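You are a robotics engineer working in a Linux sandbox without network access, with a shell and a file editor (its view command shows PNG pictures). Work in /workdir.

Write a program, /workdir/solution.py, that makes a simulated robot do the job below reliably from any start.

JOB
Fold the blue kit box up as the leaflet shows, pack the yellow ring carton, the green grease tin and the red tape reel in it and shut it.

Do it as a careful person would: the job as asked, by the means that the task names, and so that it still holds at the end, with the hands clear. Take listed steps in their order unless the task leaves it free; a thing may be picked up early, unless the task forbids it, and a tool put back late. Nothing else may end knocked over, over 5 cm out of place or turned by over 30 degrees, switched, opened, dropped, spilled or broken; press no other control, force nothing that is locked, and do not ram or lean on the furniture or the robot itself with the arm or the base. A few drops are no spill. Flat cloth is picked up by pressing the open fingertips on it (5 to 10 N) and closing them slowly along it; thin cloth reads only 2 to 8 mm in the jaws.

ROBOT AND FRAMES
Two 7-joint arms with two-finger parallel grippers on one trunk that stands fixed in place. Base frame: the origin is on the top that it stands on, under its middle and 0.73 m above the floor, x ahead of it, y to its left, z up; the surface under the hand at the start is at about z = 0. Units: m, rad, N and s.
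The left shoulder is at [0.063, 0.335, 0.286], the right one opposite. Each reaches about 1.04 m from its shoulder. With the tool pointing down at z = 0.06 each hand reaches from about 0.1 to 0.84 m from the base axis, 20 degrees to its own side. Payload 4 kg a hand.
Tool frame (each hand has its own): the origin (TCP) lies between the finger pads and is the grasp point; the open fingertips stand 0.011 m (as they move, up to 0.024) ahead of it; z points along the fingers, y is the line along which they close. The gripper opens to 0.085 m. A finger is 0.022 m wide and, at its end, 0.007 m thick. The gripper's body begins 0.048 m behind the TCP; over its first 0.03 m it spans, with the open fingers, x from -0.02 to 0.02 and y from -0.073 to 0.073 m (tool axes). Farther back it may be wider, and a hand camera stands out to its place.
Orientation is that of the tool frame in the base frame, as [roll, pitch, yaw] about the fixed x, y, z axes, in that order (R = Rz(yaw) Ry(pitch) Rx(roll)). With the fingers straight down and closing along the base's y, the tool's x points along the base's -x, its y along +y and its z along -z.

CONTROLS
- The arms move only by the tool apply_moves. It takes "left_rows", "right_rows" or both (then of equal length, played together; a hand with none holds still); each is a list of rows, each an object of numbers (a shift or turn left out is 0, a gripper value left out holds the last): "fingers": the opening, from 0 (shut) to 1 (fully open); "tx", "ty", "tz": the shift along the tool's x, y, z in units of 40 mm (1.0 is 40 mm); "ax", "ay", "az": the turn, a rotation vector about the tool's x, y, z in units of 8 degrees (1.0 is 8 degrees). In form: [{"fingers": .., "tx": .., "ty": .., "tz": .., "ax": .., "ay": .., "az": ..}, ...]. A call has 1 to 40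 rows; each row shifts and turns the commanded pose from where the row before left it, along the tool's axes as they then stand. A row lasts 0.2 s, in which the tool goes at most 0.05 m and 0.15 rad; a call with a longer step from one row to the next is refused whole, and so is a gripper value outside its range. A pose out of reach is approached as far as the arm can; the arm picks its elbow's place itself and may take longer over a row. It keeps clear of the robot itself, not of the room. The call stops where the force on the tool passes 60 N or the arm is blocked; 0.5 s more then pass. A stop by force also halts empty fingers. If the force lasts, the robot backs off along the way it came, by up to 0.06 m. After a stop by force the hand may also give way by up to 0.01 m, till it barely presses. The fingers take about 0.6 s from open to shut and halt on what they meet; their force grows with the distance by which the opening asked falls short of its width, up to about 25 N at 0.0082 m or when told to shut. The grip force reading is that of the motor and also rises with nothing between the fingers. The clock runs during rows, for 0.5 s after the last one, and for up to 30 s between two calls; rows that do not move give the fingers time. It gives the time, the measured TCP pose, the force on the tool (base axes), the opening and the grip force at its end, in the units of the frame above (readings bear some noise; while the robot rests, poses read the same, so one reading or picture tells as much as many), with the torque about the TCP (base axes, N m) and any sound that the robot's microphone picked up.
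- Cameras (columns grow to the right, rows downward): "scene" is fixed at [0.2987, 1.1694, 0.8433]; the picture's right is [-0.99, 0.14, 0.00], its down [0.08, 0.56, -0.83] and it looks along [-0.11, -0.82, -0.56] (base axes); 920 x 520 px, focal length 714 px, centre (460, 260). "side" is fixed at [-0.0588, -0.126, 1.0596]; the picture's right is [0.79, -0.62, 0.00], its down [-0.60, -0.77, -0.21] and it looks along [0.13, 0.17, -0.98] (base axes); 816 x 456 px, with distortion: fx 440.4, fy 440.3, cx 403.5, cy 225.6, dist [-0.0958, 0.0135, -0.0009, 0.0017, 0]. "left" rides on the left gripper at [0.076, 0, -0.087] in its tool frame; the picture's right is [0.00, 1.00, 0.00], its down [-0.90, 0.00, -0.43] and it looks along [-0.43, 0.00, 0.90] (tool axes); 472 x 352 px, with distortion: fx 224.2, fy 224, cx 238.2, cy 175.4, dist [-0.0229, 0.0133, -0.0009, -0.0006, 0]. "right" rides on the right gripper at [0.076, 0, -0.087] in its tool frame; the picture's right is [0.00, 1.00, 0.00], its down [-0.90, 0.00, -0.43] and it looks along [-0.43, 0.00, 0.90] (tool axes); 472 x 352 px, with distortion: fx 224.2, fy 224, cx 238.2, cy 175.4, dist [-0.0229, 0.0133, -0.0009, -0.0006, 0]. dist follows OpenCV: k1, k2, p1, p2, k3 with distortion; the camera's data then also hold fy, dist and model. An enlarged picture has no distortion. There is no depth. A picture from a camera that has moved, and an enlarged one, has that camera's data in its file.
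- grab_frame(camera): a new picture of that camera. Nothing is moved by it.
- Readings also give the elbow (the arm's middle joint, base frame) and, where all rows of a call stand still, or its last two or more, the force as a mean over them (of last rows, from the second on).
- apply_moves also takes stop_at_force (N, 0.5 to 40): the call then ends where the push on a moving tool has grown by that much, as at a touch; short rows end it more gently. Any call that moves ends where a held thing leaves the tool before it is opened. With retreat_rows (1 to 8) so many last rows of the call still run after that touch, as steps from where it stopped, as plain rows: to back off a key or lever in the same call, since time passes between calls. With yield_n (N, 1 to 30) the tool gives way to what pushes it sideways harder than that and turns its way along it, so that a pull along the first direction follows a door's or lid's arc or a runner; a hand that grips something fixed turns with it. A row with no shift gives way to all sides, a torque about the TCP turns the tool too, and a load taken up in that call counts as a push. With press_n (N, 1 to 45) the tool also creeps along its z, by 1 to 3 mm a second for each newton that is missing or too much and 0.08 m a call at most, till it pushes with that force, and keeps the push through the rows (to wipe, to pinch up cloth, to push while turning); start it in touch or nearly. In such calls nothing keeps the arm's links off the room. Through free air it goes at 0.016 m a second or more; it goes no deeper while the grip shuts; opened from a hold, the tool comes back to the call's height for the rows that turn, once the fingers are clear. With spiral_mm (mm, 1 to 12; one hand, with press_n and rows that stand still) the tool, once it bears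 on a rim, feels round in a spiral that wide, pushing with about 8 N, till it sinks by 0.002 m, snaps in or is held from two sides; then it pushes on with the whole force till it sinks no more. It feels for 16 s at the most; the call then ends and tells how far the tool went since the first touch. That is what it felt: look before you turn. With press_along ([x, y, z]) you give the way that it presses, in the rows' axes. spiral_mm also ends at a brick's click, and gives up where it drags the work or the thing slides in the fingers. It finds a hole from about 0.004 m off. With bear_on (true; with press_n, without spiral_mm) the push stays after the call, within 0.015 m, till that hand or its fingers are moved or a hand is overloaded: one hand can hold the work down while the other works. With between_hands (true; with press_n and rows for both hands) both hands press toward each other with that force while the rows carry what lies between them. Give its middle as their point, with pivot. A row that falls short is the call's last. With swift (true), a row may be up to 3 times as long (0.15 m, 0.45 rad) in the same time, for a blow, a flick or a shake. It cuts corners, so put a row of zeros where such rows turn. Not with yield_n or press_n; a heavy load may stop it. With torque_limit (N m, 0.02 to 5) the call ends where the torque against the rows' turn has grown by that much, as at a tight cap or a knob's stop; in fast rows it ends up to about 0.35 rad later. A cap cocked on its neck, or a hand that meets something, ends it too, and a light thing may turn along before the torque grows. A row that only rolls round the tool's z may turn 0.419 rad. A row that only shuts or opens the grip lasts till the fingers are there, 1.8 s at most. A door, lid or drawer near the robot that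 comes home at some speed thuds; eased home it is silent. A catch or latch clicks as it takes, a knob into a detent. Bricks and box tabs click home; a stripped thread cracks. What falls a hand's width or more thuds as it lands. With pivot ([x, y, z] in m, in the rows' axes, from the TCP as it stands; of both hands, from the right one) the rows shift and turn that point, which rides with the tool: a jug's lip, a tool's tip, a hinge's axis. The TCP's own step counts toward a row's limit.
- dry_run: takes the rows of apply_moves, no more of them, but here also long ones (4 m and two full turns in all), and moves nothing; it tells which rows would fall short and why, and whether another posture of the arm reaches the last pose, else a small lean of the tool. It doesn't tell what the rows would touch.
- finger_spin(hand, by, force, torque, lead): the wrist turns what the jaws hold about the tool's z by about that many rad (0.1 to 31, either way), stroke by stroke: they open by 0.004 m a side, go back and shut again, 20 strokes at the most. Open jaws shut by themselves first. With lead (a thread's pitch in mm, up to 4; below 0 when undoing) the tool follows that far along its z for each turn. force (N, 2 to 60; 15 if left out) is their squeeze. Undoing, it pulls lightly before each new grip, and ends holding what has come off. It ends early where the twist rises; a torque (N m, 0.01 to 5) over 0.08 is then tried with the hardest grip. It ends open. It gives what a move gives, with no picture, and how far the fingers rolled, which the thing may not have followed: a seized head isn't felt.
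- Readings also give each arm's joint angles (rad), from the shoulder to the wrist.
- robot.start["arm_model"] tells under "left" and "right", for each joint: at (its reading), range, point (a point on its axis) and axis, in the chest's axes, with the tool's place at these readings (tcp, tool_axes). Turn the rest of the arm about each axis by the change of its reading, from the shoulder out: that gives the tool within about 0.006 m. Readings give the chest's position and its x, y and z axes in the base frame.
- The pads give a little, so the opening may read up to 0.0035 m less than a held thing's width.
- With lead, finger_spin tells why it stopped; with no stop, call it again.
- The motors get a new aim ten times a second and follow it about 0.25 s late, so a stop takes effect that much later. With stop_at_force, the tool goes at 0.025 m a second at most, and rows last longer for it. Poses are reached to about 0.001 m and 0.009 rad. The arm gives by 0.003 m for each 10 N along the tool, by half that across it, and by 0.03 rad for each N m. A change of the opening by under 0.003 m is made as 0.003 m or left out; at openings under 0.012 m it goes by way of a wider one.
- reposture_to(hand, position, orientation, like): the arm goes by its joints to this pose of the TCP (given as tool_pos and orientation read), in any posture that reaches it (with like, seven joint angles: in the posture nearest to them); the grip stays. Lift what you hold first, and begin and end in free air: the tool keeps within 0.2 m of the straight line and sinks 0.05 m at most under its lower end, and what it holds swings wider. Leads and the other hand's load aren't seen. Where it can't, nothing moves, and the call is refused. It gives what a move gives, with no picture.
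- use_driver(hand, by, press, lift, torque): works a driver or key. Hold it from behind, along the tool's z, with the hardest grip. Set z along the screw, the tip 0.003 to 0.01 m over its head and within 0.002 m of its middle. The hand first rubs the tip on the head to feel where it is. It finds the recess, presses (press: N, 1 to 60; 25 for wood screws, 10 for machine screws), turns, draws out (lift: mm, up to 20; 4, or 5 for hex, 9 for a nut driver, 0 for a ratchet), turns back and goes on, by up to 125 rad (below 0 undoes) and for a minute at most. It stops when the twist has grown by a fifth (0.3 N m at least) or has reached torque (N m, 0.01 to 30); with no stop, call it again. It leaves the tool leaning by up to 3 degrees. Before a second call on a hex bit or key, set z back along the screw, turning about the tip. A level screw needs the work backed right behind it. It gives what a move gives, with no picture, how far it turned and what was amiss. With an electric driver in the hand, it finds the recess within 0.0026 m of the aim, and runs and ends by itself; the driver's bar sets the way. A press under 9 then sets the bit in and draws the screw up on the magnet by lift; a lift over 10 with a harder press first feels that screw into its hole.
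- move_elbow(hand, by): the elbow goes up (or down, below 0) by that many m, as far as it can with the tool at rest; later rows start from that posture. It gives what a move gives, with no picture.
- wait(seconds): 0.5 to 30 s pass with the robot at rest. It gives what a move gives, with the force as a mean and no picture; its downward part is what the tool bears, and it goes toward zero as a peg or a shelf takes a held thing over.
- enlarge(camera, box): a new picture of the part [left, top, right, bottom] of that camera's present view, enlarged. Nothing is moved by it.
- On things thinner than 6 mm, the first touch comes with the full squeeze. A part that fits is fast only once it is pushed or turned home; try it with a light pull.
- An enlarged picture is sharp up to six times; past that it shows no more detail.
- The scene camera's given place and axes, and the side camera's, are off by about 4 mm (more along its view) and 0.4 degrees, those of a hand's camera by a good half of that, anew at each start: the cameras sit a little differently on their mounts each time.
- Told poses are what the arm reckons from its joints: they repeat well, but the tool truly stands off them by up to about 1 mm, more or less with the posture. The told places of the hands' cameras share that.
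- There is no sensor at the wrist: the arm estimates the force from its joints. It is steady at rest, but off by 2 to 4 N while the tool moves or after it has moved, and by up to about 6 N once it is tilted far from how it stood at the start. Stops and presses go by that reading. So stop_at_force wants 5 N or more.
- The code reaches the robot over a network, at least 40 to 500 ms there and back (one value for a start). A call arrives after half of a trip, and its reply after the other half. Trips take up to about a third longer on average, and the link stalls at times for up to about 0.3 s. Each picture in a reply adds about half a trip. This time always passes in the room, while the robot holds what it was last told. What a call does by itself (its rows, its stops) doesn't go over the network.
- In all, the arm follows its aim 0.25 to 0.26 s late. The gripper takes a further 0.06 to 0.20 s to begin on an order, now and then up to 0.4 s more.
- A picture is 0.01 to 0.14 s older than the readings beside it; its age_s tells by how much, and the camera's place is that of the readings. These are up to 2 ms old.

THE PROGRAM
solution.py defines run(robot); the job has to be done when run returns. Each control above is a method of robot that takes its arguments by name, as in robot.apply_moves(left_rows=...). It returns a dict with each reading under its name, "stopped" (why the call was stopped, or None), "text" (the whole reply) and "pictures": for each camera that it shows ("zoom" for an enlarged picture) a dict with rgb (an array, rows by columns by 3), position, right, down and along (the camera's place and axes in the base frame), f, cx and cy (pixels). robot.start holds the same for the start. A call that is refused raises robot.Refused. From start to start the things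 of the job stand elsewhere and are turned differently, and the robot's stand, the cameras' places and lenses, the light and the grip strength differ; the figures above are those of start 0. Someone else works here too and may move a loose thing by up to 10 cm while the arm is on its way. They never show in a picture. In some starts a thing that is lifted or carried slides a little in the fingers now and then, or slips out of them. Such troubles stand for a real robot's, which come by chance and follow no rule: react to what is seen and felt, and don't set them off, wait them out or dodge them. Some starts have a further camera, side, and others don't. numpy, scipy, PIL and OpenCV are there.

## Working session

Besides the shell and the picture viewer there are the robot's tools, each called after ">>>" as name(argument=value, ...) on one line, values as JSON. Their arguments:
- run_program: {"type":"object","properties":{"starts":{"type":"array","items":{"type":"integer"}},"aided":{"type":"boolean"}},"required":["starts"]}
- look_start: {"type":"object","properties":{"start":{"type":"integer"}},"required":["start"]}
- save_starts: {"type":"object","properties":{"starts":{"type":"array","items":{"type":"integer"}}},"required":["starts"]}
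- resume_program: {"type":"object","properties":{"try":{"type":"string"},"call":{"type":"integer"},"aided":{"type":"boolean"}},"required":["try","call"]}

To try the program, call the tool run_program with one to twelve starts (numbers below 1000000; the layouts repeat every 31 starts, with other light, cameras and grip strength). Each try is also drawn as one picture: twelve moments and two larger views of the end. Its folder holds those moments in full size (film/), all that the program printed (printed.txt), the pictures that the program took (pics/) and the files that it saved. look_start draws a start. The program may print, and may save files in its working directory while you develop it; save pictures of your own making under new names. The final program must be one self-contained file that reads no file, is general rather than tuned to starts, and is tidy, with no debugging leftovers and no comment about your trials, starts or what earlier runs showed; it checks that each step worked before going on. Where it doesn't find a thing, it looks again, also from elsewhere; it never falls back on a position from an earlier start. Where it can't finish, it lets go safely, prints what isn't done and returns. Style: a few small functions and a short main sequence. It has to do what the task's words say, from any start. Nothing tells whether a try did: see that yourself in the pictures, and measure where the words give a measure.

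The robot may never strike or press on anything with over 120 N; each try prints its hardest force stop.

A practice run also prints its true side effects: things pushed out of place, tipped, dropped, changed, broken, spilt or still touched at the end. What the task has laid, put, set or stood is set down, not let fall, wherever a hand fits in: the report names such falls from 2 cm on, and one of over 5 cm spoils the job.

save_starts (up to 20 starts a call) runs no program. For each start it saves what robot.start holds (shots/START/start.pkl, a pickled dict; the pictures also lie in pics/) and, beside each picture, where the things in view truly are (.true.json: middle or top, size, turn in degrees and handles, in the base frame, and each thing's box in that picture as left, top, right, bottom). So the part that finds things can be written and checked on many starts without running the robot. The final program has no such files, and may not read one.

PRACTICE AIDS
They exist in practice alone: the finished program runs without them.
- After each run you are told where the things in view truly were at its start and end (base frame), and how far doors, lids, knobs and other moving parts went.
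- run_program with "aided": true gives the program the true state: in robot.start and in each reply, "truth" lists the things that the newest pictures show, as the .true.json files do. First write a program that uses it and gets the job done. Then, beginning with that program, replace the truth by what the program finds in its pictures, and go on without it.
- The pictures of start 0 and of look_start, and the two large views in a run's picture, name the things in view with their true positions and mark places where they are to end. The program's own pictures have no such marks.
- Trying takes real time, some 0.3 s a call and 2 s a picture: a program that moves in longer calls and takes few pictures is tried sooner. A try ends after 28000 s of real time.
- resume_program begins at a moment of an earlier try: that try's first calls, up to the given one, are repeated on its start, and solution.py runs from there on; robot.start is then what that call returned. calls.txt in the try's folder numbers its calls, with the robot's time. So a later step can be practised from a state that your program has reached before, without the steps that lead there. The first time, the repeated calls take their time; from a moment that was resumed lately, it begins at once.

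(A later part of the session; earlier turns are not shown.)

```bash
cd /workdir; ls; wc -l src/*; cat src/a_geom.py
```

```text
col.py
col2.py
exp
fake.py
geo.py
layouts.py
lib.py
map1.py
mk
mont.py
ov.py
pics
rect.py
runs
shots
solution.py
src
start0
t1.py
t2.py
t3.py
topview.py
v
  310 src/a_geom.py
  361 src/b_vision.py
  420 src/c_motion.py
   25 src/dev.py
 1116 total
"""Fold the blue kit box, pack the carton, the tin and the reel in it and shut it.

Lengths are in mm and angles in degrees, except where the robot is spoken to.
Poses are 4 x 4 matrices, and most functions take whole arrays of them.
"""
import re
from collections import namedtuple
from functools import partial
from types import SimpleNamespace

import cv2
import numpy as np
from scipy import ndimage
from scipy.optimize import least_squares
from scipy.spatial.transform import Rotation

X, Y, Z = range(3)
LEFT, RIGHT = 1, -1
HANDS = {LEFT: "left", RIGHT: "right"}
RNG = np.random.default_rng(0)


class Trouble(Exception):
    """A step did not go as planned."""


# ---------------------------------------------------------------- geometry

def sin(angle):
    return np.sin(np.radians(angle))


def cos(angle):
    return np.cos(np.radians(angle))


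def bearing(x, y):
    return np.degrees(np.arctan2(y, x))


def wrap(angle):
    return (angle + 180) % 360 - 180


def length(vectors):
    return np.sqrt(np.einsum("...i,...i", vectors, vectors))


def shift(x=0.0, y=0.0, z=0.0):
    pose = np.tile(np.eye(4), np.broadcast(x, y, z).shape + (1, 1))
    pose[..., 0, 3], pose[..., 1, 3], pose[..., 2, 3] = x, y, z
    return pose


def turn(axis, angle):
    i, j = (axis + 1) % 3, (axis + 2) % 3
    pose = np.tile(np.eye(4), np.shape(angle) + (1, 1))
    pose[..., i, i] = pose[..., j, j] = cos(angle)
    pose[..., j, i], pose[..., i, j] = sin(angle), -sin(angle)
    return pose


def place(x, y, yaw):
    return shift(x, y) @ turn(Z, yaw)


def inverse(pose):
    return np.linalg.inv(pose)


def apply(pose, points):
    return points @ pose[..., :3, :3].swapaxes(-1, -2) + pose[..., None, :3, 3]


def aim(yaw, lean_x=0.0, lean_y=0.0):
    """Fingers down and hand camera toward yaw, the wrist leaning toward +x and +y."""
    return turn(X, -lean_y) @ turn(Y, lean_x) @ turn(Z, yaw) @ turn(X, 180)


def search(cost, ranges, islands=16, rounds=18, size=24, guess=None, enough=-np.inf):
    """Minimise cost by cross-entropy searches run side by side, dropping the poor ones.

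    ranges maps each name to (low, high) or to a list of choices. cost is given all
    candidates at once, as columns under those names. Returns the best and its cost.
    """
    names = list(ranges)
    chosen = np.array([isinstance(ranges[name], list) for name in names])
    low, high = np.array([(min(ranges[name]), max(ranges[name])) for name in names], float).T
    mean = RNG.uniform(low, high, (islands, len(names)))
    for i, name in enumerate(names):
        if chosen[i]:
            mean[:, i] = RNG.permutation(np.resize(RNG.permutation(ranges[name]), islands))
        if guess and name in guess:
            mean[:max(1, islands // 4), i] = guess[name]
    spread = np.tile(np.where(chosen, 0, (high - low) / 4), (islands, 1))
    best = mean
    for step in range(rounds):
        trials = mean[:, None] + spread[:, None] * RNG.normal(size=(len(mean), size, len(names)))
        trials = np.clip(trials, low, high)
        trials[:, 0], trials[:, 1] = best, mean
        columns = trials.reshape(-1, len(names)).T[..., None]
        costs = cost(SimpleNamespace(**dict(zip(names, columns)))).reshape(-1, size)
        elite = np.take_along_axis(trials, costs.argsort(1)[:, :size // 5, None], 1)
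        spread = 0.55 * spread + 0.5 * np.sqrt(((elite - mean[:, None]) ** 2).mean(1))
        keep = costs.min(1).argsort()[:max(2, len(mean) // 2) if step % 4 == 3 else None]
        best, mean, spread = elite[keep, 0], elite[keep].mean(1), spread[keep]
        if costs.min() <= enough:
            break
    return SimpleNamespace(**dict(zip(names, best[0]))), costs.min()


def one(choice):
    """A result of search in the form in which its cost takes candidates."""
    return SimpleNamespace(**{name: np.full((1, 1), value) for name, value in vars(choice).items()})


# ---------------------------------------------------------------- the arms

UPPER_ARM, FOREARM, WRIST_TO_TOOL = 421, 314, 310
OPEN, PAD_HALF_WIDTH, PAD_THICKNESS = 85, 11, 7
HAND_CAMERA = shift(76, 0, -87) @ turn(Y, -25.5) @ turn(Z, 90)
FINGER_BALLS = 8
PALM_BALLS = [(0, 0, -95, 40), (80, 0, -92, 21), (50, 0, -108, 16), (-46, 0, -100, 26),
              (0, 0, -140, 46), (55, 20, -160, 28), (55, -20, -160, 28), (0, 0, -195, 46)]
HAND_BALLS = FINGER_BALLS + 2 + len(PALM_BALLS)


def tip(width):
    """How far the fingertips stand ahead of the tool's origin at this opening."""
    return np.sqrt(57.5 ** 2 - (37 - (OPEN - width) / 2) ** 2) - 33


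def shoulder(side):
    return shift(60, 330 * side, 286)


def joints(tool, side):
    """Joints 1, 2 and 4 to 7 that put the tool there with the elbow straight up."""
    wrist = tool[..., :3, 3] - WRIST_TO_TOOL * tool[..., :3, 2] - shoulder(side)[..., :3, 3]
    span = np.clip(length(wrist), 150, UPPER_ARM + FOREARM - 1)
    bend = np.arccos((span ** 2 - UPPER_ARM ** 2 - FOREARM ** 2) / (2 * UPPER_ARM * FOREARM))
    azimuth = bearing(wrist[..., 0], wrist[..., 1])
    stoop = (bearing(wrist[..., 2], length(wrist[..., :2]))
             - bearing(UPPER_ARM + FOREARM * np.cos(bend), FOREARM * np.sin(bend)))
    hand = turn(Y, -stoop - np.degrees(bend)) @ turn(Z, -azimuth) @ tool
    return np.stack([azimuth, stoop, np.degrees(bend), bearing(hand[..., 0, 2], hand[..., 1, 2]),
                     bearing(hand[..., 2, 2], length(hand[..., :2, 2])),
                     bearing(hand[..., 2, 0], -hand[..., 2, 1])], -1)


def tool_pose(angles, side):
    azimuth, stoop, bend, twist, nod, roll = np.moveaxis(angles, -1, 0)
    return (shoulder(side) @ turn(Z, azimuth) @ turn(Y, stoop) @ shift(z=UPPER_ARM)
            @ turn(Y, bend) @ shift(z=FOREARM) @ turn(Z, twist) @ turn(Y, nod)
            @ turn(Z, roll + 180) @ shift(z=WRIST_TO_TOOL))


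def elbow_place(angles, side):
    azimuth, stoop = angles[..., 0], angles[..., 1]
    way = np.stack([sin(stoop) * cos(azimuth), sin(stoop) * sin(azimuth), cos(stoop)], -1)
    return shoulder(side)[..., :3, 3] + UPPER_ARM * way


def joint_slack(tool, side, angles):
    """How far, about in mm, the arm is from its limits and from a straight wrist."""
    span = length(tool[..., :3, 3] - WRIST_TO_TOOL * tool[..., :3, 2] - shoulder(side)[..., :3, 3])
    azimuth, _, _, twist, nod, roll = np.moveaxis(angles, -1, 0)
    return np.min([span - 265, 710 - span, 160 - abs(azimuth), 2 * (110 - nod), 155 - abs(roll),
                   150 * (sin(nod) * (cos(twist) + 0.5 * abs(sin(twist))) - 0.2)], 0)


def hand_balls(width):
    """Balls (x, y, z, radius) that cover a hand, in its tool frame; fingers first."""
    end, face = tip(width), width / 2
    finger = [(-6.5, face + 3.5, end - 4.5, 5), (6.5, face + 3.5, end - 4.5, 5),
              (0, face + 4, end - 21, 11), (0, face + 14, end - 46, 18)]
    knuckle = (0, 43 + 0.07 * width, -64 - 0.2 * width, 24)
    return np.array([(x, y * half, z, radius) for x, y, z, radius in finger + [knuckle]
                     for half in (1, -1)] + PALM_BALLS)


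def arm_balls(tool, width, side, angles):
    """Middles and radii of balls that cover hand and arm, for a row of poses and openings."""
    hand = np.array([hand_balls(w) for w in np.broadcast_to(width, tool.shape[-3])])
    top, elbow = shoulder(side)[..., :3, 3], elbow_place(angles, side)
    wrist = tool[..., :3, 3] - WRIST_TO_TOOL * tool[..., :3, 2]
    limbs = ([wrist + 55 * tool[..., :3, 2]] + [wrist + s * (elbow - wrist) for s in (0, .25, .5, .75)]
             + [elbow + s * (top - elbow) for s in (0, .2, .4, .58)])
    middles = np.concatenate([apply(tool, hand[..., :3]), np.stack(limbs, -2)], -2)
    radii = np.r_[hand[0, :, 3], 52, 66, 54, 56, 64, 80, 66, 60, 56]
    return middles.astype(np.float32), radii.astype(np.float32)


def gap_between(first, second):
    """The least gap between two sets of balls."""
    (a, a_radii), (b, b_radii) = first, second
    squares = (a * a).sum(-1)[..., None] + (b * b).sum(-1)[..., None, :] - 2 * a @ b.swapaxes(-1, -2)
    return (np.sqrt(np.maximum(squares, 0)) - (a_radii[:, None] + b_radii)).min((-1, -2))


# ---------------------------------------------------------------- the box and what goes in it

CARD, WALL_HEIGHT, ITEM_HEIGHT = 3, 42, 18
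Panel = namedtuple("Panel", "parent hinge outline")
Block = namedtuple("Block", "into half rounding")


def blank():
    """The flat blank: x across it, y toward the lid. A hinge is (x, y, outward direction)."""
    def mirrored(half):
        return half + [(-x, y) for x, y in half[::-1]]

    panels = {
        "base": Panel(None, None, mirrored([(81.5, -81.6), (81.5, 81.7)])),
        "front wall": Panel("base", (0, -81.6, -90), mirrored([(83, -120.6), (83, -81.6)])),
        "wall top": Panel("front wall", (0, -120.6, -90), mirrored([(79, -127.5), (79, -120.6)])),
        "inner wall": Panel("wall top", (0, -127.5, -90), mirrored([(76, -163.5), (79, -127.5)])),
        "back wall": Panel("base", (0, 81.7, 90), mirrored([(83, 81.7), (83, 120.5)])),
        "lid": Panel("back wall", (0, 120.5, 90), mirrored([(77, 120.5), (77, 273.6)])),
        "lid flap": Panel("lid", (0, 273.6, 90), mirrored([(72, 273.6), (60, 304)]))}
    for name, s in (("left", -1), ("right", 1)):
        side = name + " side"
        for part, parent, (x, y, outward), outline in (
                (" side", "base", (81.5, 0, 90 - 90 * s),
                 [(81.5, -78.3), (120.5, -78.3), (120.5, 78.3), (81.5, 78.3)]),
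                (" front ear", side, (102, -78.3, -90),
                 [(84.5, -127.5), (108, -127.5), (119, -108), (119, -78.3), (84.5, -78.3)]),
                (" back ear", side, (102, 78.3, 90),
                 [(84.5, 78.3), (119, 78.3), (119, 105), (108, 124), (84.5, 124)]),
                (" lid wing", "lid", (77, 208, 90 - 90 * s),
                 [(77, 127), (83, 128), (89, 131.5), (97, 140.5), (103, 150.5), (107.5, 162),
                  (107.5, 255), (77, 266)])):
            panels[name + part] = Panel(parent, (s * x, y, outward),
                                        [(s * u, v) for u, v in outline[::s]])
    return panels


PANELS = blank()
HINGES = list(PANELS)[1:]
BOUNDS = {name: np.c_[(np.min(panel.outline, 0), np.max(panel.outline, 0)), (0, CARD)]
          for name, panel in PANELS.items()}
INSIDE = np.array([(-68, -61), (68, 64.5)])
Item = namedtuple("Item", "colour length width round")
ITEMS = {"ring carton": Item("yellow", 70, 42, False), "grease tin": Item("green", 50, 50, True),
         "tape reel": Item("red", 54, 54, True)}


def folded(angles):
    """For each panel, the move from the flat blank to its place at these hinge angles."""
    poses = {"base": shift()}
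    for name in HINGES:
        hinge = shift(z=CARD / 2) @ place(*PANELS[name].hinge)
        poses[name] = poses[PANELS[name].parent] @ hinge @ turn(Y, -angles[name]) @ inverse(hinge)
    return poses


def border(outline, step):
    """Points along a closed outline, and the outline's direction at each."""
    points, ways = [], []
    for a, b in zip(np.array(outline, float), np.roll(outline, -1, 0)):
        count = int(np.ceil(length(b - a) / step))
        points += [a + (b - a) * (i + 0.5) / count for i in range(count)]
        ways += [(b - a) / length(b - a)] * count
    return np.array(points), np.array(ways)


def lifted(points, z):
    return np.c_[points, np.full(len(points), z)]


def box_points(angles, step):
    """Points along the edges of all panels, in the box's frame."""
    return np.vstack([apply(pose, lifted(np.vstack([border(PANELS[name].outline, step)[0],
                                                    PANELS[name].outline]), CARD / 2))
                      for name, pose in folded(angles).items()])


def standing(angles, but=()):
    """The panels that stand off the table, as blocks in the box's frame."""
    return [Block(shift(*-BOUNDS[name].mean(0)) @ inverse(pose), np.ptp(BOUNDS[name], axis=0) / 2, 0)
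            for name, pose in folded(angles).items() if name not in but
            and apply(pose, lifted(PANELS[name].outline, 0))[:, 2].max() > 8]


def item_block(name, pose):
    item = ITEMS[name]
    rounding = item.round * item.width / 2
    return Block(inverse(pose @ shift(z=ITEM_HEIGHT / 2)),
                 np.array([item.length / 2 - rounding, item.width / 2 - rounding, ITEM_HEIGHT / 2]), rounding)


def gap_to_blocks(middles, radii, blocks):
    """The least gap between each set of balls and the blocks."""
    points = middles.reshape(-1, 3).T.astype(np.float32)
    gap = np.full(points.shape[1], 999, np.float32)
    for into, half, rounding in blocks:
        into = into.astype(np.float32)
        x, y, z = abs(into[:3, :3] @ points + into[:3, 3:]) - half[:, None].astype(np.float32)
        flat = np.hypot(np.maximum(x, 0), np.maximum(y, 0)) + np.minimum(np.maximum(x, y), 0) - rounding
        gap = np.minimum(gap, np.where(z > 0, np.hypot(np.maximum(flat, 0), z), flat))
    return (gap.reshape(middles.shape[:-1]) - radii).min(-1)


def item_rim(name, z=0.0):
    item = ITEMS[name]
    if item.round:
        ways = np.arange(0, 360, 15)
        return lifted(np.c_[cos(ways), sin(ways)] * item.width / 2, z)
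    corners = np.array([(1, 1), (-1, 1), (-1, -1), (1, -1)]) * (item.length, item.width) / 2
    return lifted(np.r_[corners, border(corners, 20)[0]], z)
```

```bash
cd /workdir; cat src/b_vision.py
```

```text
# ---------------------------------------------------------------- pictures

class Picture:
    """An undistorted picture, sorted by colour, with the place of its camera."""

    def __init__(self, camera, data, mount, robot_balls):
        self.camera, self.robot_balls = camera, robot_balls
        self.told = shift(*np.multiply(data["position"], 1000))
        axes = np.transpose([data["right"], data["down"], data["along"]])
        self.told[:3, :3] = Rotation.from_matrix(axes).as_matrix()
        self.pose = self.told @ mount
        self.focal = np.array([data["f"], data.get("fy", data["f"])])
        self.centre = np.array([data["cx"], data["cy"]]) - 0.5
        lens = np.eye(3)
        lens[:2, :2], lens[:2, 2] = np.diag(self.focal), self.centre
        rgb = cv2.undistort(np.ascontiguousarray(data["rgb"]), lens,
                            np.array(data.get("dist", np.zeros(5)), float)).astype(np.float32)
        self.size = np.array(rgb.shape[1::-1])
        self.sort_colours(rgb)

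    def sort_colours(self, rgb):
        """The wood of the table serves as the white balance."""
        logs = np.log(cv2.GaussianBlur(rgb, (0, 0), 0.8) + 8)
        red, blue = logs[..., 0] - logs[..., 1], logs[..., 2] - logs[..., 1]
        wood = (red - blue > 0.5) & (abs(red + 0.7 * blue) < 0.3)
        cast = 0.07, -0.11
        if wood.mean() > 0.05:
            wood &= red - blue > np.median((red - blue)[wood])
            cast = np.median(red[wood]) - 0.255, np.median(blue[wood]) + 0.37
        red, blue = red - cast[0], blue - cast[1]
        warmth, tint, lit = red - blue, red + 0.69 * blue, logs.max(-1) > 4
        self.colours = {"blue": warmth < -0.42,
                        "wood": (warmth > 0.28) & (abs(tint) < 0.12) & lit,
                        "yellow": (tint < -0.13) & (red > -0.1) & (blue < -0.22) & lit,
                        "green": (red < -0.2) & (blue < 0.05),
                        "red": (red > 0.35) & (tint > 0.28) & lit}
        self.card = cv2.GaussianBlur(rgb[..., 2] - 0.4 * rgb[..., 0], (0, 0), 0.6)
        self.coolness = -warmth

    def project(self, points, pose=None):
        """Pixels of points; those behind the camera land far outside the picture."""
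        local = apply(inverse(self.pose if pose is None else pose), points)
        return local[..., :2] / np.maximum(local[..., 2:], 1e-3) * self.focal + self.centre

    def rays(self, pixels):
        rays = lifted((pixels - self.centre) / self.focal, 1) @ self.pose[:3, :3].T
        return rays / length(rays)[:, None]

    def holds(self, pixels, margin=0):
        return ((pixels >= margin) & (pixels <= self.size - 1 - margin)).all(-1)

    def read(self, image, pixels, order=0):
        return ndimage.map_coordinates(image.astype(np.float32, copy=False),
                                       np.moveaxis(pixels[..., ::-1], -1, 0), order=order)

    def hidden(self, points):
        """Whether the robot stands between the camera and each point."""
        middles, radii = self.robot_balls
        middles, points = middles - self.pose[:3, 3], points - self.pose[:3, 3]
        along = (points / length(points)[:, None]) @ middles.T
        covered = (middles ** 2).sum(-1) - along ** 2 < (radii + 1) ** 2
        return (covered & (along > 0) & (length(middles) > radii + 5)
                & (along < length(points)[:, None])).any(-1)


def from_above(pictures, colour, points):
    """Whether any picture shows this colour at each of the points."""
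    return np.any([picture.read(picture.colours[colour], picture.project(points))
                   for picture in pictures], 0)


def grid(low, high, step):
    ticks = [np.arange(a, b, step) for a, b in zip(low, high)]
    return np.stack(np.meshgrid(*ticks, [0.0], indexing="ij"), -1)[..., 0, :]


# ---------------------------------------------------------------- finding the box

def prisms():
    """Each panel, and each tab, as (panel, outline, bounding planes, which faces are blue)."""
    shapes = [(name, panel.outline) for name, panel in PANELS.items()]
    shapes += [("inner wall", [(x, -166.5), (x + 34, -166.5), (x + 34, -163.5), (x, -163.5)])
               for x in (-62, 28)]
    for name, outline in shapes:
        middles, ways = border(outline, 1000)
        normals = ways[:, ::-1] * (1, -1)
        planes = np.r_[np.c_[lifted(normals, 0), -(normals * middles).sum(1)],
                       [(0, 0, -1, 0), (0, 0, 1, -CARD)]]
        joined = [any(cv2.pointPolygonTest(np.float32(other), tuple(point), False) > 0
                      for _, other in shapes) for point in middles + 0.5 * normals]
        yield name, outline, planes, np.array(joined + [True, True])


PRISMS = list(prisms())


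def cast_rays(origin, rays, poses):
    """How far each ray goes until it meets the box, and whether it is blue there."""
    depth, blue = np.full(len(rays), np.inf), np.zeros(len(rays), bool)
    for name, _, planes, blue_faces in PRISMS:
        planes = planes @ inverse(poses[name])
        rate = rays @ planes[:, :3].T + 1e-12
        reach = -(planes[:, :3] @ origin + planes[:, 3]) / rate
        entry = np.where(rate < 0, reach, -np.inf)
        hit = entry.max(1) < np.minimum(np.where(rate > 0, reach, np.inf).min(1), depth)
        depth[hit], blue[hit] = entry[hit].max(1), blue_faces[entry[hit].argmax(1)]
    return depth, blue


def edge_marks():
    """Points on the edges of both faces of the flat blank: panel, point and direction."""
    marks = [(list(PANELS).index(name), *point, z, *way, 0) for name, outline, _, _ in PRISMS
             for point, way in zip(*border(outline, 5)) for z in (0, CARD)]
    marks = np.array(marks)
    return marks[:, 0].astype(int), marks[:, 1:4], marks[:, 4:]


MARK_PANEL, MARK_POINT, MARK_WAY = edge_marks()


def box_state(values):
    """Panel poses in the room from x, y, yaw and the hinge angles."""
    values = np.moveaxis(values, -1, 0)
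    return {name: place(*values[:3]) @ pose
            for name, pose in folded(dict(zip(HINGES, values[3:]))).items()}


def marks_at(poses, marks, ahead=0):
    stack = np.stack(list(poses.values()), -3)[..., MARK_PANEL[marks], :, :]
    return apply(stack, (MARK_POINT + ahead * MARK_WAY)[marks, None])[..., 0, :]


def blue_borders(picture, poses):
    """The marks at which blue should end in the picture: index, pixel and outward normal."""
    marks = np.arange(len(MARK_PANEL))
    points = marks_at(poses, marks)
    marks = marks[picture.holds(picture.project(points), 5) & ~picture.hidden(points)]
    pixels, eye = picture.project(points[marks]), picture.pose[:3, 3]
    normals = (picture.project(marks_at(poses, marks, 1)) - pixels)[:, ::-1] * (1, -1)
    normals /= length(normals)[:, None] + 1e-9
    depths, blue = zip(*(cast_rays(eye, picture.rays(pixels + s * normals), poses) for s in (-.2, .2)))
    seen = (blue[0] != blue[1]) & (np.minimum(*depths) > length(points[marks] - eye) - 4)
    return marks[seen], pixels[seen], (normals * np.where(blue[0], 1, -1)[:, None])[seen]


def border_offsets(picture, pixels, normals, reach):
    """How many pixels farther out the blue really ends; NaN where no such border is near."""
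    steps = np.arange(-reach - 2, reach + 2.1, 0.5)
    line = pixels[:, None] + steps[:, None] * normals[:, None]
    card, cool = picture.read(picture.card, line, 1), picture.read(picture.coolness, line, 1)
    drop = card[:, :-2] - card[:, 2:]
    before, here, after = drop[:, 2:-4], drop[:, 3:-3], drop[:, 4:-2]
    good = ((here >= before) & (here > after) & (here > 0.08 * card[:, :-8] + 1.5)
            & (cool[:, :-8] > 0.4) & (cool[:, :-8] - np.minimum(cool[:, 8:], cool[:, 6:-2]) > 0.2))
    best = np.where(good, here / (1 + (steps[4:-4] / reach) ** 2), -1).argmax(1)[:, None]
    before, here, after, good = (np.take_along_axis(a, best, 1)[:, 0] for a in (before, here, after, good))
    peak = steps[4:-4][best[:, 0]] + 0.25 * (after - before) / (2 * here - before - after + 1e-6)
    return np.where(good, peak, np.nan)


def agreement(pictures, values):
    """For each expected bit of border: its panel, and whether the pictures show it there."""
    poses, panels, found = box_state(values), [], []
    for picture in pictures:
        marks, pixels, normals = blue_borders(picture, poses)
        panels.append(MARK_PANEL[marks])
        found.append(abs(border_offsets(picture, pixels, normals, 2)) < 1.5)
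    return np.concatenate(panels), np.concatenate(found)


def mount_pose(values):
    x, y, z, a, b, c = np.moveaxis(values, -1, 0)
    return shift(x, y, z) @ turn(X, a) @ turn(Y, b) @ turn(Z, c)


def fit_borders(pictures, values, doubt, cameras=()):
    """Fit the box's values, each within its doubt, and the mounts of the named cameras."""
    count = len(values)
    prior = np.r_[values, np.zeros(6 * len(cameras))]
    doubt = np.r_[doubt, [2.5, 2.5, 2.5, 0.3, 0.3, 0.3] * len(cameras)]
    values = prior.copy()
    for reach in (9, 7, 5, 3, 2, 2):
        nudged = values + 0.01 * np.r_[np.zeros((1, len(values))), np.eye(len(values))]
        poses = box_state(nudged[:, :count])
        matrix, vector = np.diag(doubt ** -2.0), (prior - values) / doubt ** 2
        for picture in pictures:
            eyes = picture.pose[None]
            if picture.camera in cameras:
                at = count + 6 * cameras.index(picture.camera)
                eyes = picture.told @ mount_pose(nudged[:, at:at + 6])
                picture.pose = eyes[0]
            marks, pixels, normals = blue_borders(picture, {name: p[0] for name, p in poses.items()})
            offsets = border_offsets(picture, pixels, normals, reach)
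            slopes = ((picture.project(marks_at(poses, marks), eyes)[1:] - pixels) * normals).sum(-1) / 0.01
            weights = np.nan_to_num(0.5 / (1 + (3 * offsets / reach) ** 2))
            matrix += (slopes * weights) @ slopes.T
            vector += slopes @ (weights * np.nan_to_num(offsets))
        values += np.linalg.solve(matrix, vector)
    return values[:count], dict(zip(cameras, mount_pose(values[count:].reshape(-1, 6))))


def rough_place(pictures, values, reach, twist):
    """The place, within reach and twist of values, at which the box covers most blue."""
    faces = []
    for name, pose in folded(dict(zip(HINGES, values[3:]))).items():
        points = grid(BOUNDS[name][0, :2] + 4, BOUNDS[name][1, :2], 22).reshape(-1, 3)
        faces.append(apply(pose, points + (0, 0, CARD)))
    faces = np.vstack(faces)
    blues = [cv2.GaussianBlur(np.float32(p.colours["blue"]) - 1.5 * np.float32(p.colours["wood"]),
                              (0, 0), 2) for p in pictures]

    def cost(p):
        points = apply(place(p.x, p.y, p.yaw)[:, 0], faces)
        votes = sum(picture.read(blue, picture.project(points)) for picture, blue in zip(pictures, blues))
        return -np.clip(votes, -1.5, 1).mean(-1)

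    x, y, yaw = values[:3]
    best, _ = search(cost, {"x": (x - reach, x + reach), "y": (y - reach, y + reach),
                            "yaw": (yaw - twist, yaw + twist)}, islands=32, rounds=20)
    return np.r_[best.x, best.y, best.yaw, values[3:]]


def scan_hinge(pictures, values, name):
    """The angle of one hinge that the pictures bear out best; its present one if they don't tell."""
    def score(angle):
        _, found = agreement(pictures, np.r_[values[:at], angle, values[at + 1:]])
        return found.sum() - 0.7 * (~found).sum()

    at = 3 + HINGES.index(name)
    angles = np.r_[values[at], np.arange(0, 106, 3.5)]
    scores = np.array([score(angle) for angle in angles]) - 0.04 * abs(angles - values[at])
    return angles[scores.argmax()]


# ---------------------------------------------------------------- finding the items

Sighting = namedtuple("Sighting", "x y yaw doubt")
COMPASS = np.c_[cos(np.arange(0, 360, 10)), sin(np.arange(0, 360, 10))]


def fit_item(picture, name, pixels):
    """The place at which the item's outline fits round these pixels."""
    def misfit(values):
        outline = picture.project(apply(place(*values), rims))
        return ((outline @ COMPASS.T).max(0) - extent) * scale

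    rims = np.r_[item_rim(name, 1), item_rim(name, ITEM_HEIGHT + 1)]
    extent = (pixels @ COMPASS.T).max(0)
    eye, ray = picture.pose[:3, 3], picture.rays(pixels.mean(0)[None])[0]
    distance = (eye[2] - ITEM_HEIGHT / 2) / max(-ray[2], 0.05)
    scale = distance / picture.focal[0]
    if not 500 < len(pixels) * scale ** 2 < 15000:
        return None
    fit = min((least_squares(misfit, [*(eye + distance * ray)[:2], yaw], loss="soft_l1", max_nfev=25)
               for yaw in ([0] if ITEMS[name].round else [0, 60, 120])), key=lambda f: f.cost)
    return Sighting(*fit.x, np.abs(fit.fun).mean() + distance / 300)


def sightings(pictures, name):
    """Everything of the item's colour and about its shape, surest first."""
    found = []
    for picture in pictures:
        mask = cv2.morphologyEx(np.uint8(picture.colours[ITEMS[name].colour]), cv2.MORPH_CLOSE,
                                np.ones((5, 5)))
        count, labels, stats, _ = cv2.connectedComponentsWithStats(mask)
        for label in range(1, count):
            if stats[label, cv2.CC_STAT_AREA] > 40:
                found.append(fit_item(picture, name, np.argwhere(labels == label)[:, ::-1]))
    return sorted((s for s in found if s and s.doubt < 10), key=lambda s: s.doubt)


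# ---------------------------------------------------------------- the room

def signed_distance(solid, step):
    outside, inside = ndimage.distance_transform_edt(~solid), ndimage.distance_transform_edt(solid)
    return np.float32(step * np.where(solid, 0.5 - inside, outside - 0.5))


class Room:
    """The table, the walls at its back and ends, and whatever stands on it for good."""
    STEP = 10
    STAND_HEIGHT, STAND_SLOPE, CLUTTER_HEIGHT = 275, 1.96, 100

    def __init__(self, pictures, box, items):
        self.pictures, self.box = pictures, box
        self.find_table()
        self.low = np.array([-950.0, -1100.0, 0.0])
        cells = grid(self.low[:2], (950, 1100), self.STEP)
        points = apply(self.frame, cells)
        on_table = self.on_table(points)
        trunk = self.trunk_heights(points, 0)
        bare = from_above(pictures, "wood", points) | self.under_blank(points, 15)
        bare |= self.trunk_heights(points, 25) > 0
        for item in items:
            bare |= length(points[..., :2] - item[:2]) < 60
        taken = ndimage.binary_opening(on_table & ~bare, np.ones((3, 3)))
        heights = np.maximum(self.clutter_heights(taken), trunk)
        heights[(cells[..., 0] > self.extent[1, 0]) | (cells[..., 1] < self.extent[0, 1])
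                | (cells[..., 1] > self.extent[1, 1])] = 2000
        self.heights = heights
        self.space = signed_distance(np.arange(0, 800, self.STEP) < heights[..., None], self.STEP)
        self.floor = signed_distance(taken | ~on_table, self.STEP)[..., None]
        self.into = (inverse(self.frame @ shift(*self.low))[:3] / self.STEP).astype(np.float32)

    def on_table(self, points):
        points = apply(inverse(self.frame), points)[..., :2]
        return ((points > self.extent[0]) & (points < self.extent[1])).all(-1)

    def under_blank(self, points, margin):
        x, y, _ = np.moveaxis(apply(inverse(self.box), points), -1, 0)
        return (abs(x) < np.interp(y, (-165, -128, 124, 255, 304), (76, 120, 120, 108, 60)) + margin) & (
            abs(y - 69) < 235 + margin)

    @staticmethod
    def trunk_heights(points, margin):
        """The arms' feet and the mast between them."""
        x, y = points[..., 0], abs(points[..., 1])
        return np.select([(x < 30 + margin) & (x > -350) & (y < 35 + margin),
                          np.hypot(x - 60, y - 330) < 52 + margin,
                          (np.hypot(x, y) < 54 + margin) | (abs(x) < 88 + margin) & (y < 28 + margin)],
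                         [2000, 330, 120])

    def find_table(self):
        """frame has its x across the table toward the back wall; extent is the table in it."""
        points = grid((-900, -1100), (1100, 1100), self.STEP)
        wood = ndimage.binary_opening(from_above(self.pictures, "wood", points), np.ones((4, 4)))
        labels, _ = ndimage.label(wood)
        wood &= np.bincount(labels.ravel())[labels] > 150
        ways = np.arange(0, 180, 0.5)
        across = points[wood][:, :2] @ np.array([cos(ways), sin(ways)])
        way = ways[np.ptp(np.percentile(across, (0.5, 99.5), axis=0), axis=0).argmin()]
        print_on_leaflet = from_above(self.pictures, "blue", points) & ~self.under_blank(points, 30)
        offsets = apply(turn(Z, -way), points[print_on_leaflet] - self.box[:3, 3])
        self.frame = turn(Z, way + 180 * (np.sign(offsets[abs(offsets[:, 1]) < 500, 0]).sum() < 0))
        feet = apply(inverse(self.frame), np.array([shoulder(side)[:3, 3] for side in HANDS]))[:, :2]
        known = np.r_[apply(inverse(self.frame), points[wood])[:, :2], feet + (60, 150), feet - (0, 150)]
        self.extent = np.array([known.min(0), known.max(0)]) + [[-5], [5]]

    def clutter_heights(self, taken):
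        """What reaches far back is a leaflet's stand, which slopes away; the rest is low."""
        runs, _ = ndimage.label(taken, [[0, 1, 0]] * 3)
        rows = np.indices(taken.shape)[0]
        behind = rows - ndimage.minimum(rows, runs, np.arange(runs.max() + 1))[runs]
        slope = np.minimum(self.STAND_SLOPE * self.STEP * (behind + 1), self.STAND_HEIGHT)
        deep = np.bincount(runs.ravel())[runs] * self.STEP > 110
        heights = taken * np.where(deep, slope, self.CLUTTER_HEIGHT)
        return ndimage.grey_dilation(heights, (1, 5))

    def lookup(self, field, points):
        cells = self.into[:, :3] @ points.reshape(-1, 3).T.astype(np.float32) + self.into[:, 3:] + 0.5
        index = np.ravel_multi_index(cells.astype(int), field.shape, mode="clip")
        return field.ravel()[index].reshape(points.shape[:-1])

    def gap(self, points):
        return self.lookup(self.space, points)

    def floor_gap(self, points):
        """How far inside the bare table top each point lies, seen from above."""
        return self.lookup(self.floor, points)
```

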